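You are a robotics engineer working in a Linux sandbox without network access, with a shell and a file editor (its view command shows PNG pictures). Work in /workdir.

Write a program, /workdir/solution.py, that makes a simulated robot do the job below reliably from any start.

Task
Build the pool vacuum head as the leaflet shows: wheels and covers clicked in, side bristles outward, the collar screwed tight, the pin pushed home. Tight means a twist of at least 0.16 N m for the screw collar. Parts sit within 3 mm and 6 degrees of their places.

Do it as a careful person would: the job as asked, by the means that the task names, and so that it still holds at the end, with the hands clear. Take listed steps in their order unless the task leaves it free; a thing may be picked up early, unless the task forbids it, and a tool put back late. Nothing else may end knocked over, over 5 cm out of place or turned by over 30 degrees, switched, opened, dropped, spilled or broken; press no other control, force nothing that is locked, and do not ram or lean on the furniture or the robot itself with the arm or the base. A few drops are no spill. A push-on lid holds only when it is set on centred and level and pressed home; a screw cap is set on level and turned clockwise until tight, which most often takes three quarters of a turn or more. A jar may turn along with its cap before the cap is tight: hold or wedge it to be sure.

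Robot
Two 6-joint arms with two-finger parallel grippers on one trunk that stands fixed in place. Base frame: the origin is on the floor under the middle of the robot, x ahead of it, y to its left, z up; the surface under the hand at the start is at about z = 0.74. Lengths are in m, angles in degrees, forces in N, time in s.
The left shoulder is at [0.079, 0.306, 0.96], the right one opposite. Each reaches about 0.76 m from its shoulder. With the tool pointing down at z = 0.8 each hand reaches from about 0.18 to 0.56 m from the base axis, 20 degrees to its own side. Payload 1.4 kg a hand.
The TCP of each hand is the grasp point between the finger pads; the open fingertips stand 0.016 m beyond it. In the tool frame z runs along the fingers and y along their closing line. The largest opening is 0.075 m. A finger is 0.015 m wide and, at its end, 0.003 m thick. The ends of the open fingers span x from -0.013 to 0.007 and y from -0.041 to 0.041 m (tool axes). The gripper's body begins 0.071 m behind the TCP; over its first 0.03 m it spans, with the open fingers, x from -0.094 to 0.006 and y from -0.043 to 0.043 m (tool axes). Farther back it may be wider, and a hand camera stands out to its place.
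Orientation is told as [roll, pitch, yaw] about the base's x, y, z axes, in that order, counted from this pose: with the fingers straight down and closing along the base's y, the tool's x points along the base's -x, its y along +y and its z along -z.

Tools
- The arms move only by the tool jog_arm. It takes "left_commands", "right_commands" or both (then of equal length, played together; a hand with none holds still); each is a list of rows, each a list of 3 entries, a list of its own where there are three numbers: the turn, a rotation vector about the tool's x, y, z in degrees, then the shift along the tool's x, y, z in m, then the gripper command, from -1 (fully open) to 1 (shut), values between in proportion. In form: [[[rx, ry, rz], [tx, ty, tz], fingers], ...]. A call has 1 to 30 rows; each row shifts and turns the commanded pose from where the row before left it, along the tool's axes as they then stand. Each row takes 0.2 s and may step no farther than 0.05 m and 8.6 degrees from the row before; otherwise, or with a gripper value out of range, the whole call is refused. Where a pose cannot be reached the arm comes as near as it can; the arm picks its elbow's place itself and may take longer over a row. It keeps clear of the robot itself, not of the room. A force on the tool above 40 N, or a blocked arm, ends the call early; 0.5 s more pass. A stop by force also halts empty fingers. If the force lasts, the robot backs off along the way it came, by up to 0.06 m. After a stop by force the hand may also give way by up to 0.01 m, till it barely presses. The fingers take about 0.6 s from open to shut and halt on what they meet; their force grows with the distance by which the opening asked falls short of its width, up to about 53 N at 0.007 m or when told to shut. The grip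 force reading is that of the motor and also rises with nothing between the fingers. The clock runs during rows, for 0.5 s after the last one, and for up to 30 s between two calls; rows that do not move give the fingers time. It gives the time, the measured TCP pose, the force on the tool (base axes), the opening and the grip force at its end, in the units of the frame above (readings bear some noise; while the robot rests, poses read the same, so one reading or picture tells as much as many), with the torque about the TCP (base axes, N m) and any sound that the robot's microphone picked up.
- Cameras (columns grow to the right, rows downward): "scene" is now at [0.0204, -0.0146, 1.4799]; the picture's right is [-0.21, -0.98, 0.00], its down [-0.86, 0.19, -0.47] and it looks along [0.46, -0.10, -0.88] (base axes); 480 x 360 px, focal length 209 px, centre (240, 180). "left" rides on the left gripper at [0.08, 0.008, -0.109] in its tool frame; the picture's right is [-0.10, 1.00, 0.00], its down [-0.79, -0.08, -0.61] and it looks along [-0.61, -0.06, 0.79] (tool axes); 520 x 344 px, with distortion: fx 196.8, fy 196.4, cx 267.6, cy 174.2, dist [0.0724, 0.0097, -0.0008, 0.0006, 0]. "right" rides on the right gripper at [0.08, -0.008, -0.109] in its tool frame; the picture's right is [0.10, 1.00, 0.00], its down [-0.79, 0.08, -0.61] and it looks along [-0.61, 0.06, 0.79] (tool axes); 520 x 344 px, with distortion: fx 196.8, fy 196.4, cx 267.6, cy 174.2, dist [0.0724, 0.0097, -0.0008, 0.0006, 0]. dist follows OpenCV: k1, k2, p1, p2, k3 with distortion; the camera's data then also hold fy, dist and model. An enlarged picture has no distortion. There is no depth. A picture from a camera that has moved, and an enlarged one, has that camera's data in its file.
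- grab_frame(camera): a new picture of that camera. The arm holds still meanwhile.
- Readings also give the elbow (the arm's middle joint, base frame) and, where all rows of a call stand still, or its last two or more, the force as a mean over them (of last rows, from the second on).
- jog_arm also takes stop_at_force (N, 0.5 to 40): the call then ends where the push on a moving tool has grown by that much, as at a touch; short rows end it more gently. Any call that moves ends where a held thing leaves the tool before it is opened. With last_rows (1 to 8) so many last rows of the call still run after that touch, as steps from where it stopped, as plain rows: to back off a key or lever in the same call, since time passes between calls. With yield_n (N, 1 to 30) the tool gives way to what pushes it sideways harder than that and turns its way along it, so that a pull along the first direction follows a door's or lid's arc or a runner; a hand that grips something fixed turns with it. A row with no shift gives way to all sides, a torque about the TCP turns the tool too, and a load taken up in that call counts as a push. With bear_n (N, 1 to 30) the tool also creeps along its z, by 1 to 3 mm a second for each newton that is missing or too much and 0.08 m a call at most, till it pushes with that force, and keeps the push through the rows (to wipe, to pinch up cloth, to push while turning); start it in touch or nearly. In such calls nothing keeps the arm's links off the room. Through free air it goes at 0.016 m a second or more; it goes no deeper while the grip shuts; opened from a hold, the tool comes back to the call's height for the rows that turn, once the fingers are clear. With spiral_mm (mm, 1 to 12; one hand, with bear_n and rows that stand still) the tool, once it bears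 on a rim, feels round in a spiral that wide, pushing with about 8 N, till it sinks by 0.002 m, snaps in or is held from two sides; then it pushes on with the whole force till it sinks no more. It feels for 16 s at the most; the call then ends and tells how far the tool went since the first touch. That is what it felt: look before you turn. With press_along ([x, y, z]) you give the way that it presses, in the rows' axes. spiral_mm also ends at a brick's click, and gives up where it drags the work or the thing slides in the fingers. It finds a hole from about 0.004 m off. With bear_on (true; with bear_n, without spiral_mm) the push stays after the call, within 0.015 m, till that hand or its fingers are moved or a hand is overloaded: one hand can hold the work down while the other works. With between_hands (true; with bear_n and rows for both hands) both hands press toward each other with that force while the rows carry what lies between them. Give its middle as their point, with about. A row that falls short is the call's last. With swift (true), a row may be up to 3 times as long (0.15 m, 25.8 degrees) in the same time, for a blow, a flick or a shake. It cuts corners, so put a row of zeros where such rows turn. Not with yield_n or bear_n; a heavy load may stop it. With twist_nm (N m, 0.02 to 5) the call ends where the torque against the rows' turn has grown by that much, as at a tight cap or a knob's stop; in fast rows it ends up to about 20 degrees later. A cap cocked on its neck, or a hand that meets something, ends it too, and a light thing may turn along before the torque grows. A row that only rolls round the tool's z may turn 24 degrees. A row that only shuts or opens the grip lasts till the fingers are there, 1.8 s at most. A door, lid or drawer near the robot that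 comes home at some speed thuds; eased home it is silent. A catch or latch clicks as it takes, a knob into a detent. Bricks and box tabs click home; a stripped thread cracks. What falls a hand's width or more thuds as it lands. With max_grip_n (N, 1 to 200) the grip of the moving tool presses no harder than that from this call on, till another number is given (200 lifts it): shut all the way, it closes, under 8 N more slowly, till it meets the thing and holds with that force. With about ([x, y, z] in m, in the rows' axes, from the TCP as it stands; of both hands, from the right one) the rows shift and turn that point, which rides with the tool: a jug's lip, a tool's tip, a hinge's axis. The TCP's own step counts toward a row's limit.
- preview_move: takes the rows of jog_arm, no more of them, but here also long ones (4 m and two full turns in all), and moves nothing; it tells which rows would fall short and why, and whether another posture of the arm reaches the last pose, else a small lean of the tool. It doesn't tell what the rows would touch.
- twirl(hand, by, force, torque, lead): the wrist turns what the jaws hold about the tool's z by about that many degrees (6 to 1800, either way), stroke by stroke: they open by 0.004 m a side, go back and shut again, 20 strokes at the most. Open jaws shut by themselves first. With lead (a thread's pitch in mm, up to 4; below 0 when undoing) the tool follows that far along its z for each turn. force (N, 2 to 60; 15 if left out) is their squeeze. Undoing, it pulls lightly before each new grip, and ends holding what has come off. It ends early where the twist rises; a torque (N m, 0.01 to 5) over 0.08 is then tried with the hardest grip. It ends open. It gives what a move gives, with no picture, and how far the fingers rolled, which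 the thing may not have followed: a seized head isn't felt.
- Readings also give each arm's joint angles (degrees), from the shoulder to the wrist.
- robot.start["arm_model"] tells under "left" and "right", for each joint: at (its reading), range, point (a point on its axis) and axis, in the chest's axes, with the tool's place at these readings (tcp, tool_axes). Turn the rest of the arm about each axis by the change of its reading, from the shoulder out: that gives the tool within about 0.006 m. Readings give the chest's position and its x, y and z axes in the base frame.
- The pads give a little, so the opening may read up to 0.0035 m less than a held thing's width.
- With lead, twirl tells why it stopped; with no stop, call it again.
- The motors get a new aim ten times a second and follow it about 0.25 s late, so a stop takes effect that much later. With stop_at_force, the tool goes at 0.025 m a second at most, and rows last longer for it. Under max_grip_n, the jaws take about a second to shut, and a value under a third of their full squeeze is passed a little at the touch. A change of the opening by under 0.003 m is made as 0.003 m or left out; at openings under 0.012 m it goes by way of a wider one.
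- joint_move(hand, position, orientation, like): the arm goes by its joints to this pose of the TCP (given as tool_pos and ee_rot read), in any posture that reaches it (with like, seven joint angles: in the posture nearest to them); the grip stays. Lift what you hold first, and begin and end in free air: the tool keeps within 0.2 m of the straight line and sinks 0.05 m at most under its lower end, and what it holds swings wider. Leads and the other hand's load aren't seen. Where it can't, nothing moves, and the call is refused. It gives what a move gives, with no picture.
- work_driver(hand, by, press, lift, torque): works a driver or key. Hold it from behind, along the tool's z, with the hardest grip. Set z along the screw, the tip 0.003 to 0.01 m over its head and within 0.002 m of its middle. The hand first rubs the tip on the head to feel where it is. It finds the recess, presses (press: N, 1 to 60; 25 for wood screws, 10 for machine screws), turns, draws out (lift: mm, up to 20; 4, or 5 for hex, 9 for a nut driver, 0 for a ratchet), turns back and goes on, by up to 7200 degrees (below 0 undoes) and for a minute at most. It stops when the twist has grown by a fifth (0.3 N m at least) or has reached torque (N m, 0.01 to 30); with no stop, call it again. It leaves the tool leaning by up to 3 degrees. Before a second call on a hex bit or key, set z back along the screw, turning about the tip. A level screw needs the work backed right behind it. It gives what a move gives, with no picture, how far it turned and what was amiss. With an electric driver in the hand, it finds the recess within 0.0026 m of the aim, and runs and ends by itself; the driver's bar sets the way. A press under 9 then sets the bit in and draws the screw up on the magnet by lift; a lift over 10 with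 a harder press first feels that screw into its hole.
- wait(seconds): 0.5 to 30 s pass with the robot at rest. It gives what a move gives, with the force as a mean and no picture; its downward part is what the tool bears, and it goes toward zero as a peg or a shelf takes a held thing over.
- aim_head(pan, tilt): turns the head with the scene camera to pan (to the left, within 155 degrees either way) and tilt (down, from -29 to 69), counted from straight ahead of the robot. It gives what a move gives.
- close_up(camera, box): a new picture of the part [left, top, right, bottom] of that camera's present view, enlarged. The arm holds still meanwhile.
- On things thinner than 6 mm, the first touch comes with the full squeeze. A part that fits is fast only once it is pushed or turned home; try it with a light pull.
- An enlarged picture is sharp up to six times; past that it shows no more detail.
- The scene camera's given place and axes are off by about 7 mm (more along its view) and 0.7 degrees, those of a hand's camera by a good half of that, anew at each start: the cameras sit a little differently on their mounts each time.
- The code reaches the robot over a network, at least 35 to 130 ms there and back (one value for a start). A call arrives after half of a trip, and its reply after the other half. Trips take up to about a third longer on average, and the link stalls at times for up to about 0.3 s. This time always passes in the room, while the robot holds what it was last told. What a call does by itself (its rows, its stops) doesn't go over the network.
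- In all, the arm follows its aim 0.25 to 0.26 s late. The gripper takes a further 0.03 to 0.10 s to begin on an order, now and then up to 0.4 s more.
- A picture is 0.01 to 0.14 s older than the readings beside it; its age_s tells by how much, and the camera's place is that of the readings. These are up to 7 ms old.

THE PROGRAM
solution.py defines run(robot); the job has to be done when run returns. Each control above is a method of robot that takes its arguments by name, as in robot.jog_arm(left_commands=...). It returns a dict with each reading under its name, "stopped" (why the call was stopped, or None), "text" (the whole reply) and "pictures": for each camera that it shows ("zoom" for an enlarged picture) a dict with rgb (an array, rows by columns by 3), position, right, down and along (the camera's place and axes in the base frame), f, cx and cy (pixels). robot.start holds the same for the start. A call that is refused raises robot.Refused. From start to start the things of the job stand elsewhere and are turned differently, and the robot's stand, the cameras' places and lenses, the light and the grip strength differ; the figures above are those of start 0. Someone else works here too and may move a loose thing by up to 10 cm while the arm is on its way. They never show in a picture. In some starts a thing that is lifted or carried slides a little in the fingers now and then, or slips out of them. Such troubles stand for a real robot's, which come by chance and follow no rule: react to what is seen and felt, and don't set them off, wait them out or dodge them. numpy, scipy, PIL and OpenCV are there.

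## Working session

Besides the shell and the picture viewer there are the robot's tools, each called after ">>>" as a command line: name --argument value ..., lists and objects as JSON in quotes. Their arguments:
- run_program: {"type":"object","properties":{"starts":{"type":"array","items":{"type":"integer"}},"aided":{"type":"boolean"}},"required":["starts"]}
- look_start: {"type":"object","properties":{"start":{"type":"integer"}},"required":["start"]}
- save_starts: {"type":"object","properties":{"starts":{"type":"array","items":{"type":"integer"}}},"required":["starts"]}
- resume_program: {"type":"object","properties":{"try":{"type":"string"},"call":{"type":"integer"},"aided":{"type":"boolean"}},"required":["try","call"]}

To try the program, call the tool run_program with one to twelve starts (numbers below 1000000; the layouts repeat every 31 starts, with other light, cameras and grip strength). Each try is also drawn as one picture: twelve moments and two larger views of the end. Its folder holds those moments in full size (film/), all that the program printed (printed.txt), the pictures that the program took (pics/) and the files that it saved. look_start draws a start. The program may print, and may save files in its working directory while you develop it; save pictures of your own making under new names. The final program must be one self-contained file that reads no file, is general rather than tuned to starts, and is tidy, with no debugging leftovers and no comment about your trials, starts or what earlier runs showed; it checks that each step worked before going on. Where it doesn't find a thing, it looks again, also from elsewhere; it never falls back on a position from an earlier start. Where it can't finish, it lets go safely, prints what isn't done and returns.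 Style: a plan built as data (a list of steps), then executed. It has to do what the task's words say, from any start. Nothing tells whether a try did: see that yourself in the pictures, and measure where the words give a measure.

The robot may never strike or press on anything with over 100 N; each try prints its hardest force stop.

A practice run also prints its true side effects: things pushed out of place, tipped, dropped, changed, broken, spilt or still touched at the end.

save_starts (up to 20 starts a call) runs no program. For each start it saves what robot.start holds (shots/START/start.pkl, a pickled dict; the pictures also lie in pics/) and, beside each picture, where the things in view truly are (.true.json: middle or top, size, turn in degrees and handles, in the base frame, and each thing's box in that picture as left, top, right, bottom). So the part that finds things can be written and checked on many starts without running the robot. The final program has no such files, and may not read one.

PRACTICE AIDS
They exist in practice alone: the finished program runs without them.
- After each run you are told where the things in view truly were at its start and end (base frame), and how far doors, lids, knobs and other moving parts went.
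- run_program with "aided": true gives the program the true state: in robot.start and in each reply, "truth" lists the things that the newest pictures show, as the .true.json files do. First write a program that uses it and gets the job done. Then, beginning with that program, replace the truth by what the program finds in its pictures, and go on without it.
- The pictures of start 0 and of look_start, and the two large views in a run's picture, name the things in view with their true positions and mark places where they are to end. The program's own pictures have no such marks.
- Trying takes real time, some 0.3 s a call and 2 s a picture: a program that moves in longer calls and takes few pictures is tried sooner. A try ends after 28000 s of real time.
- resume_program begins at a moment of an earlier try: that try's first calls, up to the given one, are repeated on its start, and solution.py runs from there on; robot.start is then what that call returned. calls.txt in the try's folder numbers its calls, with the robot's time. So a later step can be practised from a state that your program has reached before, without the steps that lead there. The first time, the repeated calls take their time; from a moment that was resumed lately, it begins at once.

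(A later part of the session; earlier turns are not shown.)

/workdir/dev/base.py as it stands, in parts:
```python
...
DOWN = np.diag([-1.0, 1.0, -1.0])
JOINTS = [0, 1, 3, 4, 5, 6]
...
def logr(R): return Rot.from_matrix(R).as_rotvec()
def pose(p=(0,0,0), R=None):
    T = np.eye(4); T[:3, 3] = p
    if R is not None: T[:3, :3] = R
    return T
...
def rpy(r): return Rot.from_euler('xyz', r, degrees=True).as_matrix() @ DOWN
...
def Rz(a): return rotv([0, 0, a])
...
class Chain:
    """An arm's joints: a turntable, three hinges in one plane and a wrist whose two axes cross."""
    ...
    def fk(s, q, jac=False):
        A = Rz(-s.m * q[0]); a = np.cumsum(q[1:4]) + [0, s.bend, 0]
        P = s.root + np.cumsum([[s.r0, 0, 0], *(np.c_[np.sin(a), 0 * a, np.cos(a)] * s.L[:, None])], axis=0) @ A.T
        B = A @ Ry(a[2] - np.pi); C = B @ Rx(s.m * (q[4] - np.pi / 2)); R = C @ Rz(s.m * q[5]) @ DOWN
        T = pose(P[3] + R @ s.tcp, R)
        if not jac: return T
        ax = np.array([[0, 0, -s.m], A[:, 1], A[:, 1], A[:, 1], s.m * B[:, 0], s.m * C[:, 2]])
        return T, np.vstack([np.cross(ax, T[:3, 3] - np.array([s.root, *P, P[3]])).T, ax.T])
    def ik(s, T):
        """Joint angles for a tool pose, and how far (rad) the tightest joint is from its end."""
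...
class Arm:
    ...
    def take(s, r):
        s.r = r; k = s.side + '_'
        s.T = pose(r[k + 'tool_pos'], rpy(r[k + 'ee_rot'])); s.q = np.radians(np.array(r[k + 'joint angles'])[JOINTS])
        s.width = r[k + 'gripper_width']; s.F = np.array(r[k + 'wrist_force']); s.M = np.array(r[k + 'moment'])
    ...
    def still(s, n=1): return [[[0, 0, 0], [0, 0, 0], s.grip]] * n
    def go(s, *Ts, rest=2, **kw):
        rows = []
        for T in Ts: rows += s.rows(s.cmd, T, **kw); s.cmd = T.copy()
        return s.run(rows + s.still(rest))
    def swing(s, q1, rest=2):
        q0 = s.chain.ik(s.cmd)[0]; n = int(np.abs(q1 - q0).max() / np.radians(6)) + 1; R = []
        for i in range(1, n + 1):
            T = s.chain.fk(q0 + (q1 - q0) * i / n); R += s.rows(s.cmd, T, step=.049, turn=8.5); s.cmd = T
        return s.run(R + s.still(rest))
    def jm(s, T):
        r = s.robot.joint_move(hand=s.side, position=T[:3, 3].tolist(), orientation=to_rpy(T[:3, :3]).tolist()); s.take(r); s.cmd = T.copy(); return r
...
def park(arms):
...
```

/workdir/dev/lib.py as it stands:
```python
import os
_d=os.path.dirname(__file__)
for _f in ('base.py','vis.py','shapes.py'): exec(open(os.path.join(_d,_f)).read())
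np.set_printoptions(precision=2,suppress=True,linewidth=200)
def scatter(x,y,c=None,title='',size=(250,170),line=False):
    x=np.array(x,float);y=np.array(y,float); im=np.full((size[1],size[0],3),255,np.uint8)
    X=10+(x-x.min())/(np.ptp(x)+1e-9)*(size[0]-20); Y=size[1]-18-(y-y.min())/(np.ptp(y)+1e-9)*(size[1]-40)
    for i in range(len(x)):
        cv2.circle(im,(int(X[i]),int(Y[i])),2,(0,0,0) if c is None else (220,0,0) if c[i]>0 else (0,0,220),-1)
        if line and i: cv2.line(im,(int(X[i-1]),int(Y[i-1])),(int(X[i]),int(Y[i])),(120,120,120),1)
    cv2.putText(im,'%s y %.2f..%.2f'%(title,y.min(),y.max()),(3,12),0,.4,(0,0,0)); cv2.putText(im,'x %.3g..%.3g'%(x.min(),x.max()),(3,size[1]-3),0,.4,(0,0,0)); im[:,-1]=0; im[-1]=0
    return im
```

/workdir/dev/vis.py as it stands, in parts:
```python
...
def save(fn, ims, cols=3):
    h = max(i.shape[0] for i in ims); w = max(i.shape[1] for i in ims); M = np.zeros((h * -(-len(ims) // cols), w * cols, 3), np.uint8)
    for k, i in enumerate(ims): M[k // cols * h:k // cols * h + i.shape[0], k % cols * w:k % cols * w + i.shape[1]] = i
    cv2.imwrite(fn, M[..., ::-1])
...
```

View /workdir/tmp/a.png

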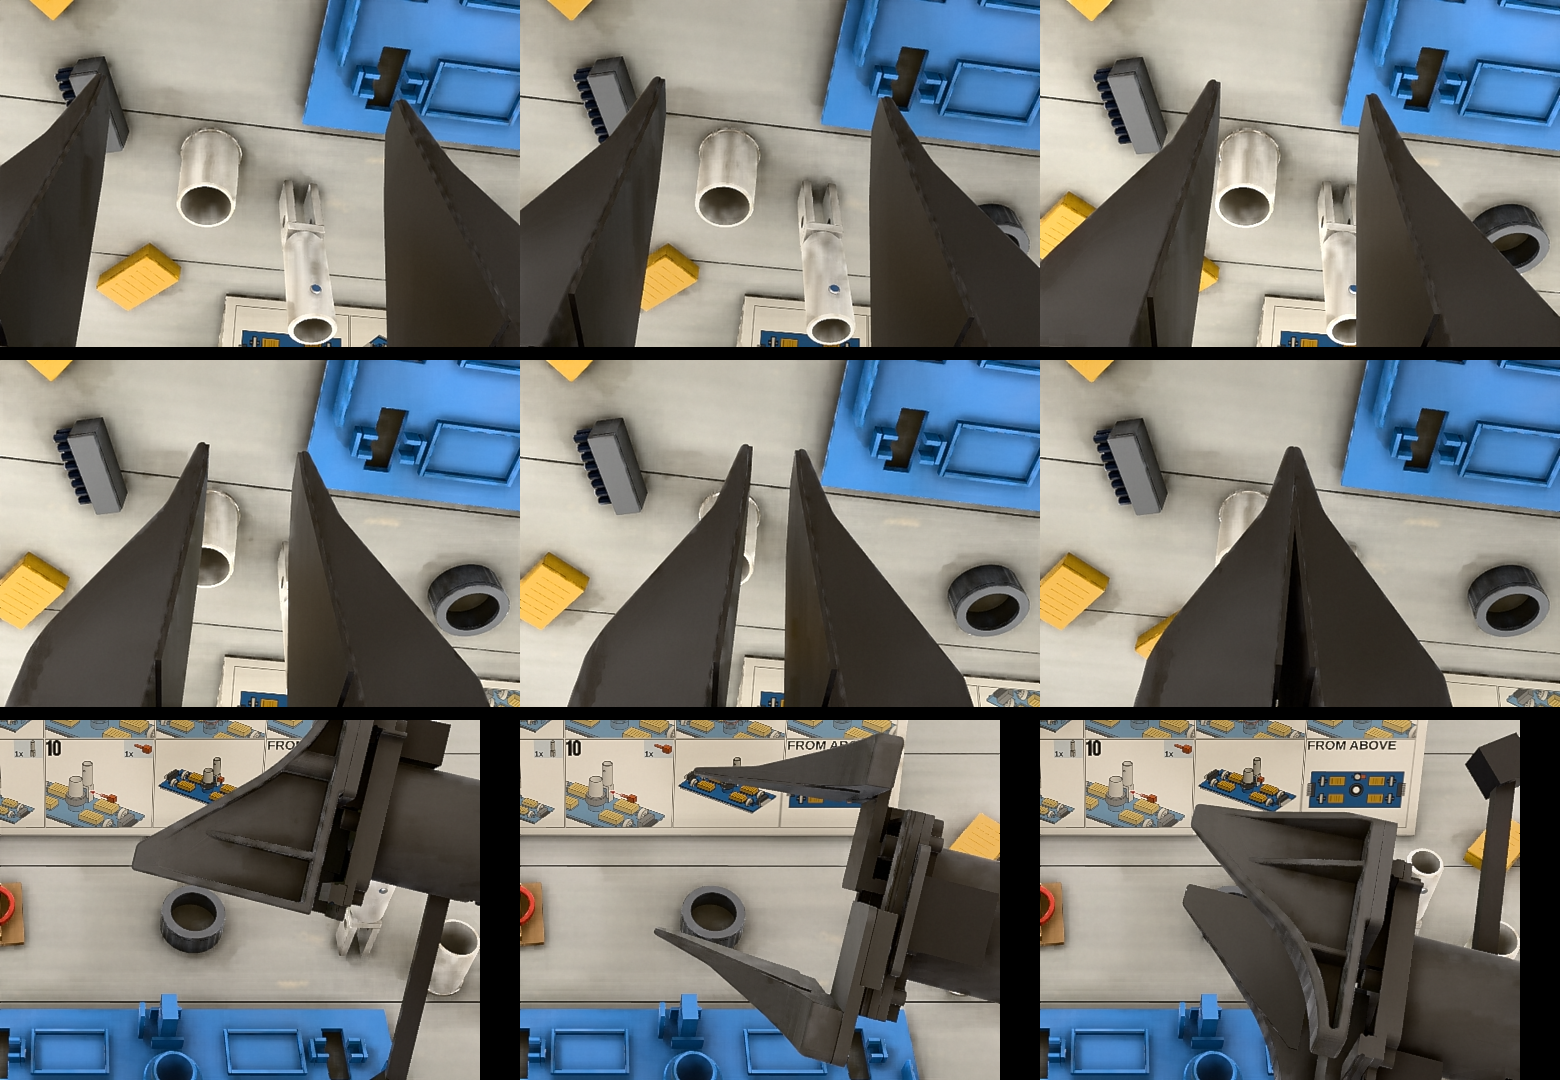

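View /workdir/tmp/b.png

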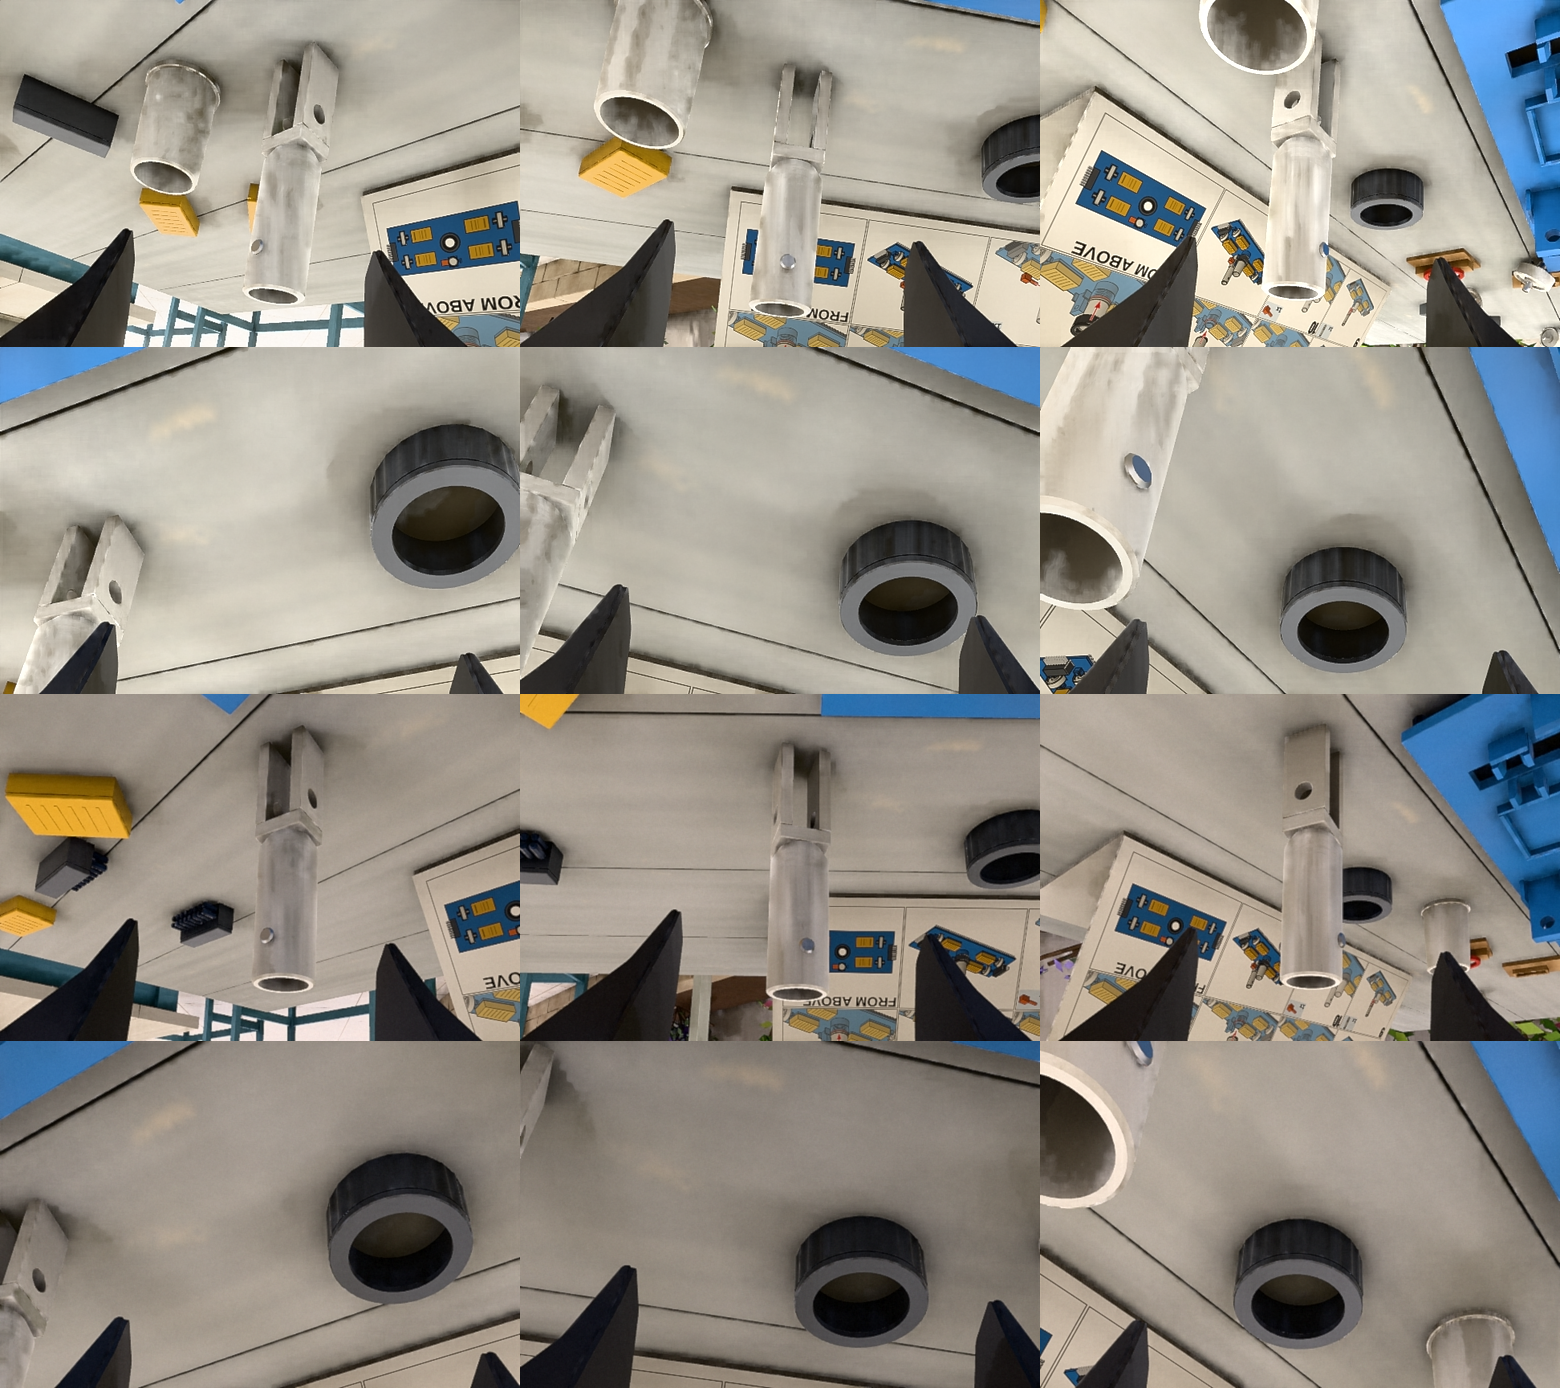

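View /workdir/tmp/c.png

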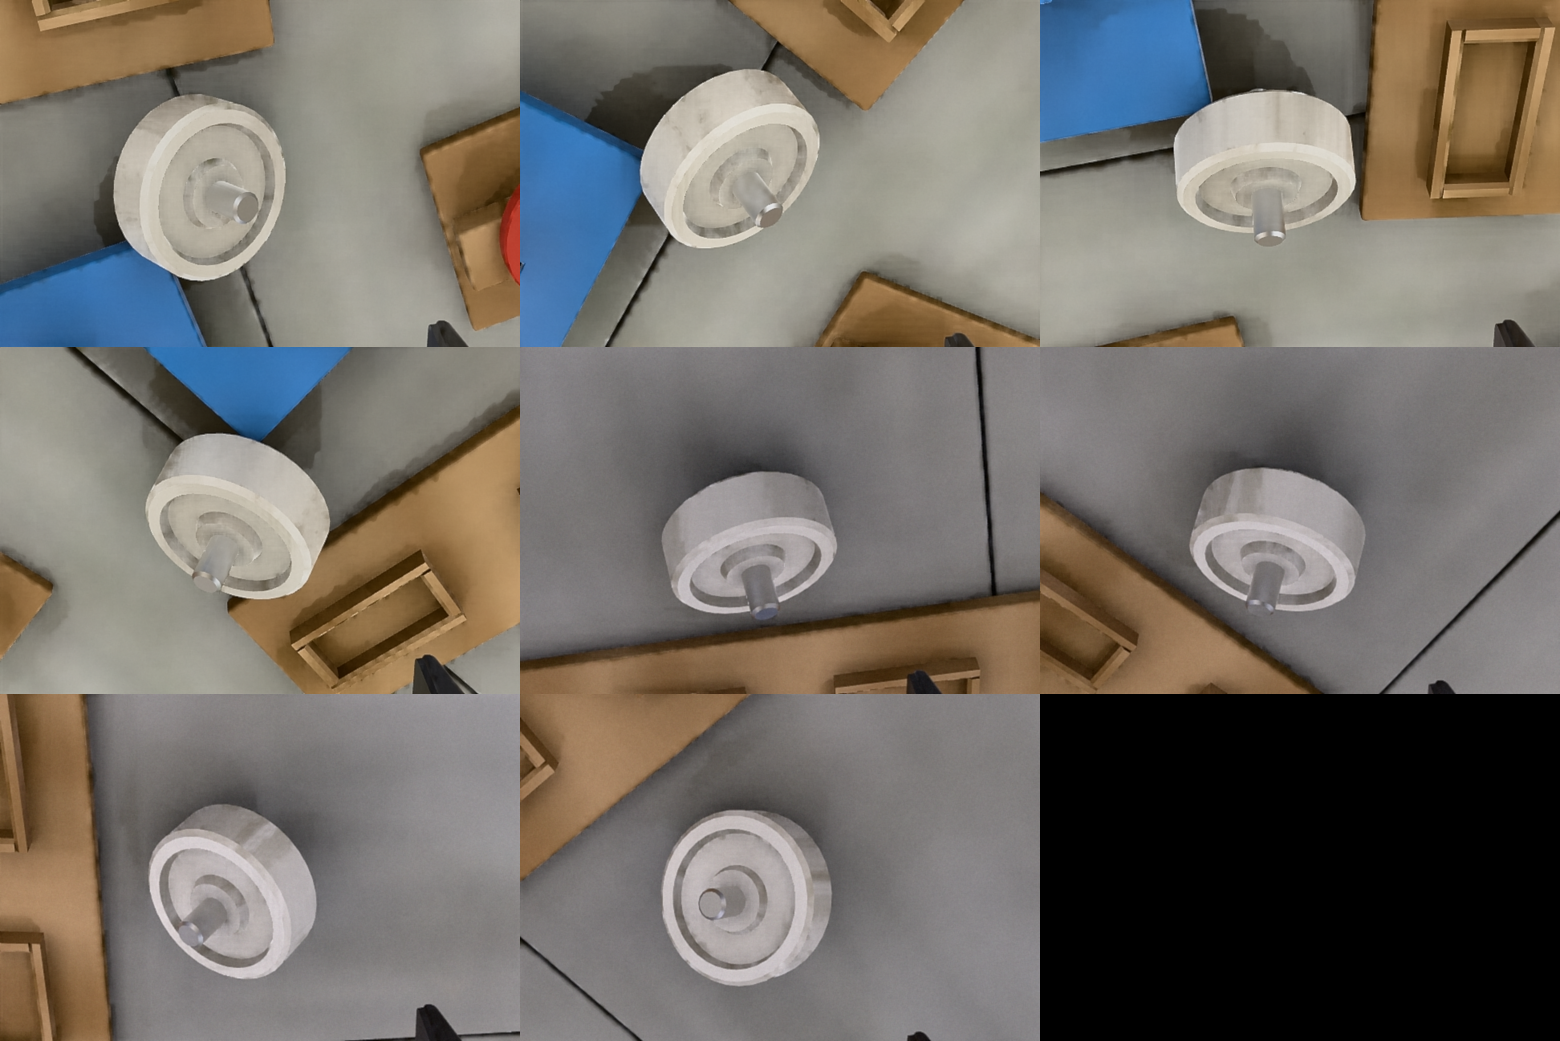

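```bash
cd /workdir/dev && cat > g10.py <<'E'
from lib import *
def fine(ch,r,side):
    T=pose(r[side+'_tool_pos'],rpy(r[side+'_ee_rot'])); q=np.radians(r[side+'_joint angles'])[JOINTS]
    F,J=ch.fk(q,True); e=np.r_[T[:3,3]-F[:3,3],logr(T[:3,:3]@F[:3,:3].T)]
    return q,e,J,T
for st in(2,12):
    D=pickle.load(open(f'../runs/007_start{st}/log.pkl','rb')); side='right'
    ch=Chain(D['start']['arm_model'][side],np.array(D['start']['chest position']))
    E=np.array([fine(ch,e['r'],side)[1] for e in D['log']]); print(E.mean(0)*1e3,E.std(0)*1e3)
    if st==12:
      for j in(1,3):
        for e in D['log']:
          if e['tag']==('sweep',j):
            q,er,J,T=fine(ch,e['r'],side); qi=ch.ik(T)[0]; r=e['r']; F=np.r_[r.get(side+'_mean force'),r[side+'_moment']]
            print(j,np.degrees(ch.ik(e['cmd'])[0]-qi),np.degrees(qi),J.T@F)
print(D['log'][0]['r'])
print(D['start']['arm_model']['right'])
E
python g10.py
```

```text
[-0.22  0.01 -0.02  0.07  0.05  0.  ] [0.23 0.23 0.21 0.83 0.89 0.75]
[ 0.1   0.21  0.01  0.17 -0.1  -0.1 ] [0.25 0.24 0.24 0.76 0.91 0.87]
1 [-0.52  1.59 -0.62  0.91  0.64 -0.66] [31.42 35.13 82.96 60.78 89.36  2.92] [ 0.34  0.29  1.78  1.54 -0.27  0.1 ]
1 [-0.46  1.45 -0.5   0.89  0.68 -0.61] [31.36 36.03 82.84 60.8  89.32  2.86] [ 0.4   0.41  1.84  1.46 -0.27  0.11]
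1 [-0.38  1.4  -0.42  0.7   0.73 -0.63] [31.28 36.82 82.75 60.99 89.27  2.88] [ 0.32  0.47  2.19  1.83 -0.21  0.08]
1 [-0.36  1.4  -0.55  0.79  0.77 -0.6 ] [31.26 37.58 82.89 60.9  89.23  2.86] [ 0.23  0.24  1.81  1.57 -0.22  0.15]
1 [-0.39  0.92 -0.54  0.75  0.67 -0.63] [31.29 37.56 82.88 60.94 89.33  2.89] [ 0.36  0.57  1.8   1.29 -0.27  0.08]
1 [-0.38  0.38 -0.43  0.68  0.67 -0.63] [31.28 37.59 82.77 61.01 89.33  2.88] [ 0.23  0.45  1.38  1.03 -0.24  0.11]
1 [-0.4  -0.15 -0.31  0.69  0.66 -0.64] [31.3  37.62 82.65 61.   89.34  2.9 ] [ 0.29  0.4   0.71  0.39 -0.26  0.09]
1 [-0.39 -0.6  -0.33  0.66  0.66 -0.64] [31.29 37.57 82.66 61.03 89.34  2.89] [ 0.17  1.15  1.75  0.86 -0.22  0.08]
1 [-0.35 -1.1  -0.28  0.61  0.66 -0.6 ] [31.26 37.57 82.61 61.08 89.34  2.86] [ 0.15  0.94  0.75  0.04 -0.17  0.1 ]
1 [-0.35 -1.5  -0.35  0.68  0.66 -0.6 ] [31.25 37.47 82.69 61.01 89.34  2.85] [ 0.07  1.02  0.55 -0.2  -0.13  0.08]
1 [-0.35 -1.97 -0.3   0.6   0.66 -0.6 ] [31.25 37.45 82.64 61.09 89.34  2.85] [ 0.07  1.07  0.33 -0.46 -0.15  0.13]
1 [-0.32 -2.48 -0.2   0.51  0.66 -0.57] [31.22 37.45 82.54 61.18 89.34  2.82] [ 0.18  1.22  0.15 -0.78 -0.18  0.09]
1 [-0.35 -2.04 -0.25  0.63  0.61 -0.6 ] [31.25 36.52 82.59 61.06 89.39  2.85] [ 0.14  0.92 -0.23 -0.96 -0.16  0.08]
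1 [-0.27 -2.25 -0.02  0.51  0.69 -0.62] [31.17 36.23 82.36 61.18 89.31  2.87] [ 0.18  0.87 -0.48 -1.14 -0.15  0.06]
1 [-0.27 -1.98 -0.29  0.71  0.65 -0.62] [31.17 35.46 82.63 60.98 89.35  2.87] [ 0.13  0.89 -0.34 -1.03 -0.13  0.11]
1 [-0.31 -2.51 -0.13  0.57  0.56 -0.56] [31.22 35.49 82.46 61.12 89.44  2.82] [ 0.19  1.17 -0.02 -0.92 -0.19  0.09]
1 [-0.25 -1.78 -0.17  0.69  0.64 -0.6 ] [31.15 35.25 82.51 61.   89.36  2.85] [ 0.2   0.43 -0.91 -1.26 -0.14  0.09]
1 [-0.25 -1.29 -0.19  0.71  0.64 -0.6 ] [31.15 35.26 82.52 60.98 89.36  2.85] [ 0.19  0.45 -0.48 -0.85 -0.22  0.14]
1 [-0.26 -0.84 -0.14  0.61  0.65 -0.51] [31.16 35.32 82.47 61.08 89.35  2.76] [ 0.15  0.75  0.65  0.02 -0.16  0.09]
1 [-0.23 -0.36 -0.12  0.71  0.64 -0.58] [31.13 35.33 82.46 60.98 89.36  2.83] [ 0.17 -0.13 -0.62 -0.57 -0.22  0.08]
1 [-0.26  0.09 -0.1   0.64  0.65 -0.51] [31.16 35.38 82.43 61.05 89.35  2.76] [ 0.14  0.38  0.8   0.49 -0.15  0.1 ]
1 [-0.22  0.6  -0.11  0.64  0.65 -0.57] [31.12 35.38 82.44 61.05 89.35  2.82] [ 0.26  0.31  1.12  0.85 -0.22  0.18]
1 [-0.21  1.05 -0.12  0.6   0.65 -0.45] [31.11 35.42 82.46 61.09 89.35  2.71] [ 0.35  0.69  2.31  1.75 -0.19  0.15]
1 [-0.22  1.53 -0.11  0.72  0.65 -0.46] [31.12 35.45 82.45 60.97 89.35  2.72] [ 0.36 -0.14  0.96  0.99 -0.24  0.1 ]
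1 [-0.22  1.48 -0.22  0.77  0.68 -0.47] [31.12 35.99 82.55 60.92 89.32  2.72] [ 0.2   0.06  1.22  1.14 -0.15  0.07]
1 [-0.26  1.36 -0.19  0.66  0.61 -0.51] [31.17 36.61 82.53 61.03 89.39  2.77] [ 0.22  0.16  1.58  1.39 -0.17  0.12]
1 [-0.23  1.2  -0.08  0.51  0.64 -0.48] [31.13 37.27 82.42 61.18 89.36  2.73] [ 0.24  0.41  2.03  1.65 -0.22  0.13]
1 [-0.27  1.17 -0.15  0.51  0.67 -0.51] [31.17 37.8  82.49 61.18 89.33  2.77] [ 0.28  0.2   1.59  1.36 -0.24  0.1 ]
1 [-0.21 -1.74 -0.07  0.54  0.66 -0.56] [31.12 37.71 82.41 61.15 89.34  2.82] [ 0.19  0.64 -0.3  -0.82 -0.15  0.02]
3 [-0.05 -1.24 -0.91  1.13  0.58 -0.39] [30.95 37.21 83.25 61.31 89.42  2.65] [ 0.05  0.91  0.2  -0.51 -0.1   0.13]
3 [-0.11 -1.22 -0.95  1.29  0.51 -0.35] [31.01 37.2  83.28 61.9  89.49  2.61] [ 0.24  1.07  0.23 -0.61 -0.18  0.09]
3 [-0.12 -1.22 -0.9   1.19  0.55 -0.37] [31.02 37.2  83.23 62.75 89.45  2.62] [ 0.1   0.8  -0.03 -0.7  -0.16  0.1 ]
3 [-0.08 -1.23 -0.84  1.19  0.58 -0.33] [30.99 37.21 83.17 63.5  89.42  2.58] [ 0.02  0.97  0.22 -0.57 -0.07  0.07]
3 [-0.07 -1.23 -0.81  0.67  0.57 -0.31] [30.97 37.21 83.15 63.52 89.43  2.56] [ 0.08  1.22  0.67 -0.25 -0.13  0.12]
3 [-0.1  -1.19 -0.59  0.21  0.56 -0.34] [31.   37.16 82.93 63.48 89.44  2.6 ] [ 0.09  1.28  1.32  0.33 -0.12  0.07]
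3 [-0.11 -1.18 -0.56 -0.14  0.55 -0.36] [31.01 37.16 82.89 63.33 89.45  2.61] [ 0.07  0.55 -0.36 -0.72 -0.11  0.1 ]
3 [-0.11 -1.2  -0.52 -0.65  0.55 -0.35] [31.01 37.18 82.86 63.34 89.45  2.6 ] [ 0.11  1.19  0.86  0.01 -0.12  0.06]
3 [-0.08 -1.17 -0.56 -0.95  0.54 -0.33] [30.98 37.14 82.89 63.14 89.46  2.58] [ 0.08  0.7  -0.03 -0.45 -0.15  0.08]
3 [-0.12 -1.17 -0.48 -1.12  0.53 -0.37] [31.02 37.15 82.82 62.81 89.47  2.62] [ 0.05  0.18 -0.85 -0.9  -0.13  0.11]
3 [-0.16 -1.11 -0.59 -1.28  0.52 -0.4 ] [31.06 37.08 82.92 62.47 89.48  2.66] [-0.01  0.61  0.2  -0.13 -0.06  0.01]
3 [-0.21 -1.14 -0.52 -1.62  0.5  -0.35] [31.11 37.11 82.86 62.31 89.5   2.61] [-0.05  0.88  0.44 -0.08 -0.06  0.04]
3 [-0.06 -1.02 -0.64 -1.41  0.57 -0.41] [30.96 36.99 82.98 61.6  89.43  2.66] [ 0.03  0.72  0.32 -0.09 -0.1   0.05]
3 [-0.19 -1.11 -0.51 -1.75  0.46 -0.34] [31.09 37.09 82.85 61.44 89.54  2.59] [-0.02  0.86  0.57  0.04 -0.05  0.06]
3 [-0.14 -1.1  -0.45 -1.53  0.43 -0.39] [31.04 37.07 82.79 60.72 89.57  2.64] [ 0.07  0.84  0.38 -0.08 -0.12  0.08]
3 [-0.18 -1.05 -0.53 -1.6   0.41 -0.43] [31.09 37.02 82.87 60.29 89.59  2.69] [ 0.17  0.91  0.68  0.17 -0.14  0.01]
3 [-0.16 -1.09 -0.38 -0.91  0.49 -0.41] [31.07 37.07 82.71 60.1  89.51  2.67] [ 0.03 -0.01 -1.1  -1.03 -0.11  0.03]
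3 [-0.2  -0.99 -0.5  -0.28  0.49 -0.44] [31.1  36.96 82.84 59.97 89.51  2.7 ] [ 0.01 -0.23 -1.58 -1.34 -0.04  0.04]
3 [-0.23 -1.03 -0.44  0.09  0.49 -0.37] [31.13 37.   82.77 60.1  89.51  2.63] [ 0.07  0.16 -0.68 -0.78 -0.08  0.04]
3 [-0.17 -1.1  -0.31  0.33  0.5  -0.42] [31.08 37.07 82.65 60.36 89.5   2.68] [-0.14  0.43 -0.34 -0.68 -0.01  0.01]
3 [-0.07 -1.   -0.47  0.89  0.5  -0.42] [30.97 36.97 82.81 60.3  89.5   2.67] [ 0.06  0.26 -0.65 -0.91 -0.1   0.03]
3 [-0.17 -1.01 -0.41  1.05  0.52 -0.31] [31.07 36.99 82.75 60.64 89.48  2.57] [-0.06  0.77  0.23 -0.37 -0.05  0.05]
3 [-0.09 -1.04 -0.39  0.75  0.55 -0.34] [30.99 37.01 82.72 61.44 89.45  2.59] [ 0.04  0.86  0.52 -0.17 -0.04 -0.01]
3 [-0.11 -0.95 -0.47  1.34  0.55 -0.36] [31.02 36.92 82.8  61.35 89.45  2.62] [ 0.07  0.21 -0.72 -0.93 -0.11  0.02]
3 [-0.1  -1.03 -0.31  1.06  0.48 -0.34] [31.   37.   82.64 62.13 89.52  2.6 ] [ 0.02  0.69  0.19 -0.39 -0.09  0.09]
3 [-0.12 -0.96 -0.4   1.17  0.5  -0.37] [31.02 36.93 82.73 62.52 89.5   2.62] [-0.02  0.74  0.23 -0.41 -0.07  0.07]
3 [-0.1  -0.97 -0.37  1.16  0.52 -0.35] [31.   36.94 82.71 63.03 89.48  2.6 ] [ 0.1   0.52 -0.04 -0.51 -0.1   0.04]
3 [-0.12 -0.98 -0.34  1.13  0.55 -0.36] [31.02 36.95 82.67 63.56 89.45  2.61] [ 0.06  0.32 -0.41 -0.74 -0.06  0.08]
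3 [-0.14 -0.95 -0.36 -1.27  0.52 -0.38] [31.04 36.92 82.7  62.96 89.48  2.64] [-0.06  0.53  0.06 -0.19 -0.06  0.07]
{'time': 17.3, 'right_tool_pos': [0.3799, -0.1003, 0.874], 'right_ee_rot': [0.9, -1.6, 28.2], 'right_wrist_force': [-9.0, -5.4, -1.1], 'right_mean force': [-8.84, -5.04, -0.95], 'right_moment': [0.18, -0.08, -0.06], 'right_gripper_width': 0.075, 'right_grasp_force': 0.1, 'right_joint angles': [31.3, 34.5, 0.0, 83.5, 60.4, 89.2, 3.1], 'right_elbow': [0.2052, -0.2122, 1.1778], "right joints allow a turn about the tool's z of": [120.0, -120.0]}
{'at': [11.22, 7.49, 0.0, 86.29, 85.24, 89.04, 10.75], 'range': [[-148.0, 173.0], [-88.0, 118.0], [0.0, 0.0], [2.0, 175.0], [-88.0, 88.0], [2.0, 178.0], [-118.0, 118.0]], 'point': [[0.06, -0.3, -0.0409], [0.0796, -0.2961, 0.0], [0.0796, -0.2961, 0.0], [0.1134, -0.2894, 0.2617], [0.357, -0.241, 0.3055], [0.397, -0.2331, 0.2321], [0.3588, -0.2401, 0.1962]], 'axis': [[0.0, 0.0, 1.0], [-0.1947, 0.9809, 0.0], [0.0, 0.0, 0.0], [-0.1947, 0.9809, 0.0], [-0.1947, 0.9809, 0.0], [-0.9807, -0.1946, -0.0171], [0.0135, 0.0197, -0.9997]], 'slides': [False, False, False, False, False, False, False], 'tcp': [0.3165, -0.2379, 0.0646], 'tool_axes': [[-0.9999, -0.0083, -0.0137], [-0.0085, 0.9998, 0.0196], [0.0135, 0.0197, -0.9997]]}
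```

```bash
cd /workdir && cat > dev/x5.py <<'E'
def run(robot):
    L, R = Arm(robot,'left'), Arm(robot,'right'); log=[]; park([L,R])
    truth=robot.start['truth']; rng=np.random.default_rng(1)
    deck=np.array([t for t in truth if 'deck' in t['name']][0]['centre']); a=R
    def rec(tag,pic=0):
        e=dict(tag=tag,side=a.side,cmd=a.cmd.copy(),r={k:v for k,v in a.r.items() if k.startswith(a.side) or k in('time','stopped')}); log.append(e)
        if pic>1: e['w']=robot.close_up(camera=a.side,box=[2,0,518,344])['pictures']['zoom']
        if pic: e['z']=robot.close_up(camera=a.side,box=[130,40,390,213])['pictures']['zoom']
    def goq(q,n=1,rest=0): a.go(a.chain.fk(q),rest=rest,nmin=n)
    a.swing(a.chain.ik(pose([.3,-.3,.97],DOWN))[0])
    T0=pose([deck[0],deck[1]-.077,0.82],DOWN); a.go(pose(T0[:3,3]+[-.03,0,.12],DOWN),T0); q0=a.chain.ik(T0)[0]; rec(('first',),2)
    band=np.radians([.5,1.9,1.1,1.3,1.1,1.0])
    for j in range(6):
        for sg in(1,-1):
            q=q0.copy(); q[j]-=sg*(band[j]+np.radians(1.5)); goq(q,2); q[j]=q0[j]+sg*band[j]; goq(q,2); rec(('fine',j,sg),1)
            for k in range(12):
                q[j]+=sg*np.radians(.1); goq(q); rec(('fine',j,sg),k%3==2)
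        for k in range(14):
            q[j]=q0[j]+band[j]+np.radians(-1.2-.8+.15*k); goq(q); rec(('rev',j),1)
        goq(q0)
    for n in(2,5):
        for k in range(12):
            T=pose(T0[:3,3]+rng.normal(0,.002,3),DOWN); q=a.chain.ik(T)[0]; qu=a.chain.ik(pose(T[:3,3]+[0,0,.02],DOWN))[0]; d=np.sign(q-qu); d[[0,4,5]]=1
            qa=a.chain.ik(pose(T[:3,3]+[0,0,.03],DOWN))[0]; qa[[0,4,5]]-=np.radians(1)
            goq(qa-d*band,2); goq(qu+d*band,2); rec(('up',n)); goq(q+d*band,n); rec(('rep',n),1)
    a.grip=1; a.run(a.still(3))
    for yaw in(0,1.57,-0.8):
        Rm=Rz(yaw)@DOWN; T=pose([deck[0],deck[1]-.077,0.83],Rm); a.go(T); rec(('press0',yaw),2)
        for z in np.r_[np.arange(.79,.70,-.006),np.arange(.71,.80,.015)]:
            T[2,3]=z; r=a.go(T,rest=2); rec(('press',yaw),1)
            if r['stopped']: break
        T[2,3]=.83; a.go(T); T[2,3]=.782; a.go(T)
        r=robot.jog_arm(right_commands=a.still(10),bear_n=20); a.take(r); rec(('bear',yaw),1); print(r['text'][:900] if yaw==0 else '')
        T[2,3]=.86; a.jm(T)
    pickle.dump(dict(log=log,start={k:v for k,v in robot.start.items() if k!='pictures'}),open('log.pkl','wb'))
E
cat dev/base.py dev/x5.py > solution.py
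```

```text
(no output)
```

>>> run_program --starts '[2,13,5]' --aided true

```text
start 2: the program ran to its end; ended at 392 s after 623 calls; force stops 3, the hardest at 40 N; side effects: none; picture: runs/008_start2/film.png
truly, at the start (base frame, m): vacuum head deck middle [0.346, -0.071, 0.771], turned -90.0 degrees; ballast weight middle [0.584, 0.265, 0.748], turned 121.0 degrees; ballast weight middle [0.32, 0.473, 0.748], turned -127.0 degrees; ballast weight middle [0.539, 0.38, 0.748], turned 68.0 degrees; ballast weight middle [0.268, 0.358, 0.748], turned 47.0 degrees; side brush middle [0.243, -0.505, 0.752], turned 28.0 degrees; side brush middle [0.429, -0.388, 0.752], turned -74.0 degrees; slip ring middle [0.52, 0.076, 0.756], turned -86.0 degrees; hose swivel middle [0.462, -0.308, 0.769], turned 166.0 degrees; pole fork middle [0.49, -0.239, 0.802], turned -92.0 degrees; fork pin middle [0.268, -0.318, 0.748], turned -120.0 degrees; vacuum wheel middle [0.435, 0.118, 0.757], turned 174.0 degrees; weight cover middle [0.592, -0.356, 0.748], turned -43.0 degrees; vacuum wheel middle [0.524, 0.194, 0.76], turned -147.0 degrees; weight cover middle [0.338, -0.418, 0.748], turned 49.0 degrees; vacuum wheel middle [0.396, 0.386, 0.76], turned -111.0 degrees
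truly, at the end (base frame, m): vacuum head deck middle [0.346, -0.071, 0.771], turned -90.0 degrees; ballast weight middle [0.584, 0.265, 0.748], turned 121.0 degrees; ballast weight middle [0.32, 0.473, 0.748], turned -127.0 degrees; ballast weight middle [0.539, 0.38, 0.748], turned 68.0 degrees; ballast weight middle [0.268, 0.358, 0.748], turned 47.0 degrees; side brush middle [0.243, -0.505, 0.752], turned 28.0 degrees; side brush middle [0.429, -0.388, 0.752], turned -74.0 degrees; slip ring middle [0.52, 0.076, 0.756], turned -86.0 degrees; hose swivel middle [0.462, -0.308, 0.769], turned 166.0 degrees; pole fork middle [0.49, -0.239, 0.802], turned -92.0 degrees; fork pin middle [0.268, -0.318, 0.748], turned -120.0 degrees; vacuum wheel middle [0.435, 0.118, 0.757], turned 174.0 degrees; weight cover middle [0.592, -0.356, 0.748], turned -43.0 degrees; vacuum wheel middle [0.524, 0.194, 0.76], turned -147.0 degrees; weight cover middle [0.338, -0.418, 0.748], turned 49.0 degrees; vacuum wheel middle [0.396, 0.386, 0.76], turned -111.0 degrees
STOP stopped in row 3 (right hand): the force on the tool passed its limit at 40 N (the readings are from after the stop); the commanded pose is now the measured one
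time: 331.9
left_tool_pos: [-0.0436, 0.4204, 0.9373]
left_ee_rot: [1.9, -4.4, 105.0]
left_wrist_force: [0.2, -0.2, 0.4]
left_mean force: [-0.04, 0.11, -0.04]
left_moment: [-0.02, 0.01, -0.01]
left_gripper_width: 0.075
left_grasp_force: 0.1
left_joint angles: [-125.0, -20.3, 0.0, 130.3, 65.2, 90.3, -19.9]
left_elbow: [0.1012, 0.241, 1.208]
right_tool_pos: [0.352, -0.1476, 0.7692]
right_ee_rot: [0.6, -0.6, 0.2]
right_wrist_force: [-4.0, -3.4, 20.7]
right_mean force: [-0.86, -2.03, 11.5]
right_moment: [-0.06, -0.08, 0.04]
right_gripper_width: 0.0001
right_grasp_force: 0.1
right_joint angles: [24.3, 35.8, 0.0, 108.6, 34.8, 89.7, 24.1]
right_elbow: [0.219, -0.228, 1.1738]
right joints allow a turn about the tool's z of: [90.0, -150.0]
chest position: [-0.0001, 0.0, 0.96]
chest axes: [[1.0, 0.0, 0.0003], [0.0, 1.0, -0.0001], [-0.0003, 0.0001, 1.0]]
head pan, tilt: [-2.7, 66.4]
stops so far: 1,
STOP stopped in row 3 (right hand): the force on the tool passed its limit at 40 N (the readings are from after the stop); the commanded pose is now the measured one

STOP stopped in row 3 (right hand): the force on the tool passed its limit at 40 N (the readings are from after the stop); the commanded pose is now the measured one

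start 13: the program ran to its end; ended at 416 s after 653 calls; force stops 1, the hardest at 44 N; side effects: none; picture: runs/008_start13/film.png
truly, at the start (base frame, m): vacuum head deck middle [0.346, 0.0, 0.771], turned -90.0 degrees; ballast weight middle [0.389, 0.338, 0.748], turned 8.0 degrees; ballast weight middle [0.316, 0.453, 0.748], turned -61.0 degrees; ballast weight middle [0.614, 0.289, 0.748], turned -42.0 degrees; ballast weight middle [0.555, 0.432, 0.748], turned 41.0 degrees; side brush middle [0.59, -0.488, 0.752], turned -91.0 degrees; slip ring middle [0.495, 0.14, 0.756], turned -88.0 degrees; hose swivel middle [0.536, 0.066, 0.769], turned -97.0 degrees; pole fork middle [0.474, -0.183, 0.802], turned -104.0 degrees; fork pin middle [0.361, -0.444, 0.748], turned 15.0 degrees; vacuum wheel middle [0.456, 0.424, 0.76], turned 164.0 degrees; weight cover middle [0.426, -0.274, 0.748], turned -4.0 degrees; vacuum wheel middle [0.216, 0.425, 0.76], turned 139.0 degrees; weight cover middle [0.268, -0.463, 0.748], turned 164.0 degrees; vacuum wheel middle [0.442, 0.208, 0.76], turned -140.0 degrees; weight cover middle [0.287, -0.289, 0.748], turned -153.0 degrees
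truly, at the end (base frame, m): vacuum head deck middle [0.348, 0.004, 0.771], turned -90.0 degrees; ballast weight middle [0.389, 0.338, 0.748], turned 8.0 degrees; ballast weight middle [0.316, 0.453, 0.748], turned -61.0 degrees; ballast weight middle [0.614, 0.289, 0.748], turned -42.0 degrees; ballast weight middle [0.555, 0.432, 0.748], turned 41.0 degrees; side brush middle [0.59, -0.488, 0.752], turned -91.0 degrees; side brush middle [0.354, -0.559, 0.752], turned -129.0 degrees; slip ring middle [0.495, 0.14, 0.756], turned -88.0 degrees; hose swivel middle [0.536, 0.066, 0.769], turned -97.0 degrees; pole fork middle [0.474, -0.183, 0.802], turned -104.0 degrees; fork pin middle [0.361, -0.444, 0.748], turned 15.0 degrees; vacuum wheel middle [0.456, 0.424, 0.76], turned 164.0 degrees; weight cover middle [0.426, -0.274, 0.748], turned -4.0 degrees; vacuum wheel middle [0.216, 0.425, 0.76], turned 139.0 degrees; weight cover middle [0.268, -0.463, 0.748], turned 164.0 degrees; vacuum wheel middle [0.442, 0.208, 0.76], turned -140.0 degrees
time: 344.9
left_tool_pos: [-0.0416, 0.4211, 0.9385]
left_ee_rot: [1.6, -4.4, 105.2]
left_wrist_force: [-0.3, 0.7, 0.7]
left_mean force: [-0.05, 0.27, 0.04]
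left_moment: [-0.05, 0.0, 0.01]
left_gripper_width: 0.075
left_grasp_force: 0.0
left_joint angles: [-124.6, -20.4, 0.0, 130.1, 65.6, 90.1, -19.3]
left_elbow: [0.1009, 0.2409, 1.2069]
right_tool_pos: [0.3476, -0.0739, 0.7705]
right_ee_rot: [1.6, -0.3, 0.1]
right_wrist_force: [-6.0, -3.8, 20.5]
right_mean force: [-1.81, -1.49, 11.47]
right_moment: [-0.13, -0.04, -0.06]
right_gripper_width: 0.0
right_grasp_force: 37.0
right_joint angles: [33.8, 40.9, 0.0, 98.9, 39.1, 88.8, 33.7]
right_elbow: [0.2199, -0.1932, 1.159]
right joints allow a turn about the tool's z of: [80.0, -160.0]
chest position: [-0.0003, -0.0001, 0.96]
chest axes: [[1.0, 0.0, 0.0002], [0.0, 1.0, 0.0], [-0.0002, 0.0, 1.0]]
head pan, tilt: [-0.9, 66.4]

STOP stopped in row 3 (right hand): the force on the tool passed its limit at 44 N (the readings are from after the stop); the commanded pose is now the measured one

start 5: the program ran to its end; ended at 467 s after 666 calls; force stops 0; side effects: none; picture: runs/008_start5/film.png
truly, at the start (base frame, m): vacuum head deck middle [0.416, 0.071, 0.771], turned -90.0 degrees; ballast weight middle [0.299, 0.422, 0.748], turned 138.0 degrees; ballast weight middle [0.473, 0.628, 0.748], turned 95.0 degrees; ballast weight middle [0.488, 0.481, 0.748], turned 33.0 degrees; ballast weight middle [0.715, 0.474, 0.748], turned -168.0 degrees; side brush middle [0.624, -0.153, 0.752], turned 94.0 degrees; side brush middle [0.585, -0.379, 0.752], turned -2.0 degrees; slip ring middle [0.591, 0.232, 0.756], turned -97.0 degrees; hose swivel middle [0.536, 0.13, 0.769], turned -115.0 degrees; pole fork middle [0.56, -0.114, 0.802], turned -94.0 degrees; fork pin middle [0.378, -0.409, 0.748], turned 118.0 degrees; vacuum wheel middle [0.278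, 0.516, 0.76], turned -53.0 degrees; weight cover middle [0.415, -0.349, 0.748], turned 15.0 degrees; vacuum wheel middle [0.584, 0.468, 0.76], turned 143.0 degrees; weight cover middle [0.493, -0.203, 0.748], turned -38.0 degrees; vacuum wheel middle [0.515, 0.557, 0.76], turned 119.0 degrees
truly, at the end (base frame, m): vacuum head deck middle [0.416, 0.071, 0.771], turned -90.0 degrees; ballast weight middle [0.299, 0.422, 0.748], turned 138.0 degrees; ballast weight middle [0.473, 0.628, 0.748], turned 95.0 degrees; ballast weight middle [0.488, 0.481, 0.748], turned 33.0 degrees; ballast weight middle [0.715, 0.474, 0.748], turned -168.0 degrees; side brush middle [0.624, -0.153, 0.752], turned 94.0 degrees; side brush middle [0.585, -0.379, 0.752], turned -2.0 degrees; hose swivel middle [0.536, 0.13, 0.769], turned -115.0 degrees; pole fork middle [0.56, -0.114, 0.802], turned -94.0 degrees; fork pin middle [0.378, -0.409, 0.748], turned 118.0 degrees; vacuum wheel middle [0.278, 0.516, 0.76], turned -53.0 degrees; weight cover middle [0.415, -0.349, 0.748], turned 15.0 degrees; vacuum wheel middle [0.584, 0.468, 0.76], turned 143.0 degrees; weight cover middle [0.493, -0.203, 0.748], turned -38.0 degrees; vacuum wheel middle [0.515, 0.557, 0.76], turned 119.0 degrees; weight cover middle [0.319, -0.172, 0.748], turned -52.0 degrees
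time: 381.1
left_tool_pos: [-0.044, 0.4215, 0.9382]
left_ee_rot: [1.7, -4.4, 104.8]
left_wrist_force: [0.9, -0.2, 0.3]
left_mean force: [-0.1, 0.11, 0.05]
left_moment: [-0.07, 0.01, 0.01]
left_gripper_width: 0.075
left_grasp_force: 0.1
left_joint angles: [-125.0, -20.0, 0.0, 129.9, 65.4, 90.1, -20.1]
left_elbow: [0.1, 0.2419, 1.2079]
right_tool_pos: [0.4177, -0.0047, 0.7709]
right_ee_rot: [1.6, -0.7, 0.0]
right_wrist_force: [-3.7, -2.8, 15.2]
right_mean force: [-0.4, -0.54, 8.34]
right_moment: [-0.16, 0.02, -0.01]
right_gripper_width: 0.0
right_grasp_force: 41.3
right_joint angles: [36.0, 61.3, 0.0, 59.8, 57.4, 89.1, 36.0]
right_elbow: [0.2639, -0.152, 1.0871]
right joints allow a turn about the tool's z of: [80.0, -160.0]
chest position: [-0.0003, 0.0, 0.9601]
chest axes: [[1.0, 0.0, 0.0002], [0.0, 1.0, 0.0], [-0.0002, 0.0, 1.0]]
head pan, tilt: [8.9, 60.5]
```

```bash
cd /workdir/dev && cat > g11.py <<'E'
from lib import *
side='right'
def fineq(ch,r):
    T=pose(r[side+'_tool_pos'],rpy(r[side+'_ee_rot'])); q=np.radians(r[side+'_joint angles'])[JOINTS]
    F,J=ch.fk(q,True); e=np.r_[T[:3,3]-F[:3,3],logr(T[:3,:3]@F[:3,:3].T)]; W=np.diag([1/6e-5**2]*3+[1/5e-4**2]*3)
    return q+np.linalg.solve(J.T@W@J+np.eye(6)/5e-4**2,J.T@W@e),T
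def load(st):
    D=pickle.load(open(f'../runs/008_start{st}/log.pkl','rb')); ch=Chain(D['start']['arm_model'][side],np.array(D['start']['chest position']))
    for e in D['log']: e['q'],e['T']=fineq(ch,e['r']); e['qc']=ch.ik(e['cmd'])[0]
    return D,ch
if __name__=='__main__':
  ims=[]
  for st in(2,13,5):
    D,ch=load(st)
    for sg in(1,-1):
      for j in range(6):
        L=[e for e in D['log'] if e['tag']==('fine',j,sg)]
        ims.append(scatter([np.degrees(e['qc'][j]) for e in L],[np.degrees(e['q'][j]) for e in L],title='J%d %+d b%.2f'%(j+1,sg,np.degrees(L[0]['qc'][j]-L[0]['q'][j])),line=True,size=(250,150)))
    for n in(2,5):
        L=[e for e in D['log'] if e['tag']==('rep',n)]; d=np.degrees([e['qc']-e['q'] for e in L]); P=np.array([e['cmd'][:3,3]-e['T'][:3,3] for e in L])*1e3
        print(st,n,d.mean(0),d.std(0),P.std(0))
  save('../tmp/a.png',ims,6)
E
python g11.py
```

```text
2 2 [ 0.92  1.13  0.97 -1.61  0.94  1.18] [0.09 0.16 0.3  0.25 0.08 0.16] [0.75 0.59 0.51]
2 5 [ 1.02  1.15  0.84 -1.07  0.98  1.33] [0.14 0.15 0.24 0.22 0.09 0.2 ] [0.43 0.87 0.66]
13 2 [ 0.52  1.91 -0.4  -0.64  1.12  1.03] [0.18 0.23 0.23 0.18 0.07 0.23] [1.19 0.95 1.13]
13 5 [ 0.33  1.95 -0.39 -0.29  1.15  0.82] [0.13 0.22 0.3  0.25 0.09 0.22] [1.03 0.77 0.81]
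5 2 [ 0.33  2.16 -0.65 -0.44  0.9   0.86] [0.12 0.21 0.3  0.18 0.08 0.09] [0.66 0.82 0.85]
5 5 [ 0.36  2.57 -1.34  0.26  0.86  0.84] [0.09 0.17 0.33 0.22 0.11 0.15] [0.77 0.4  0.54]
```

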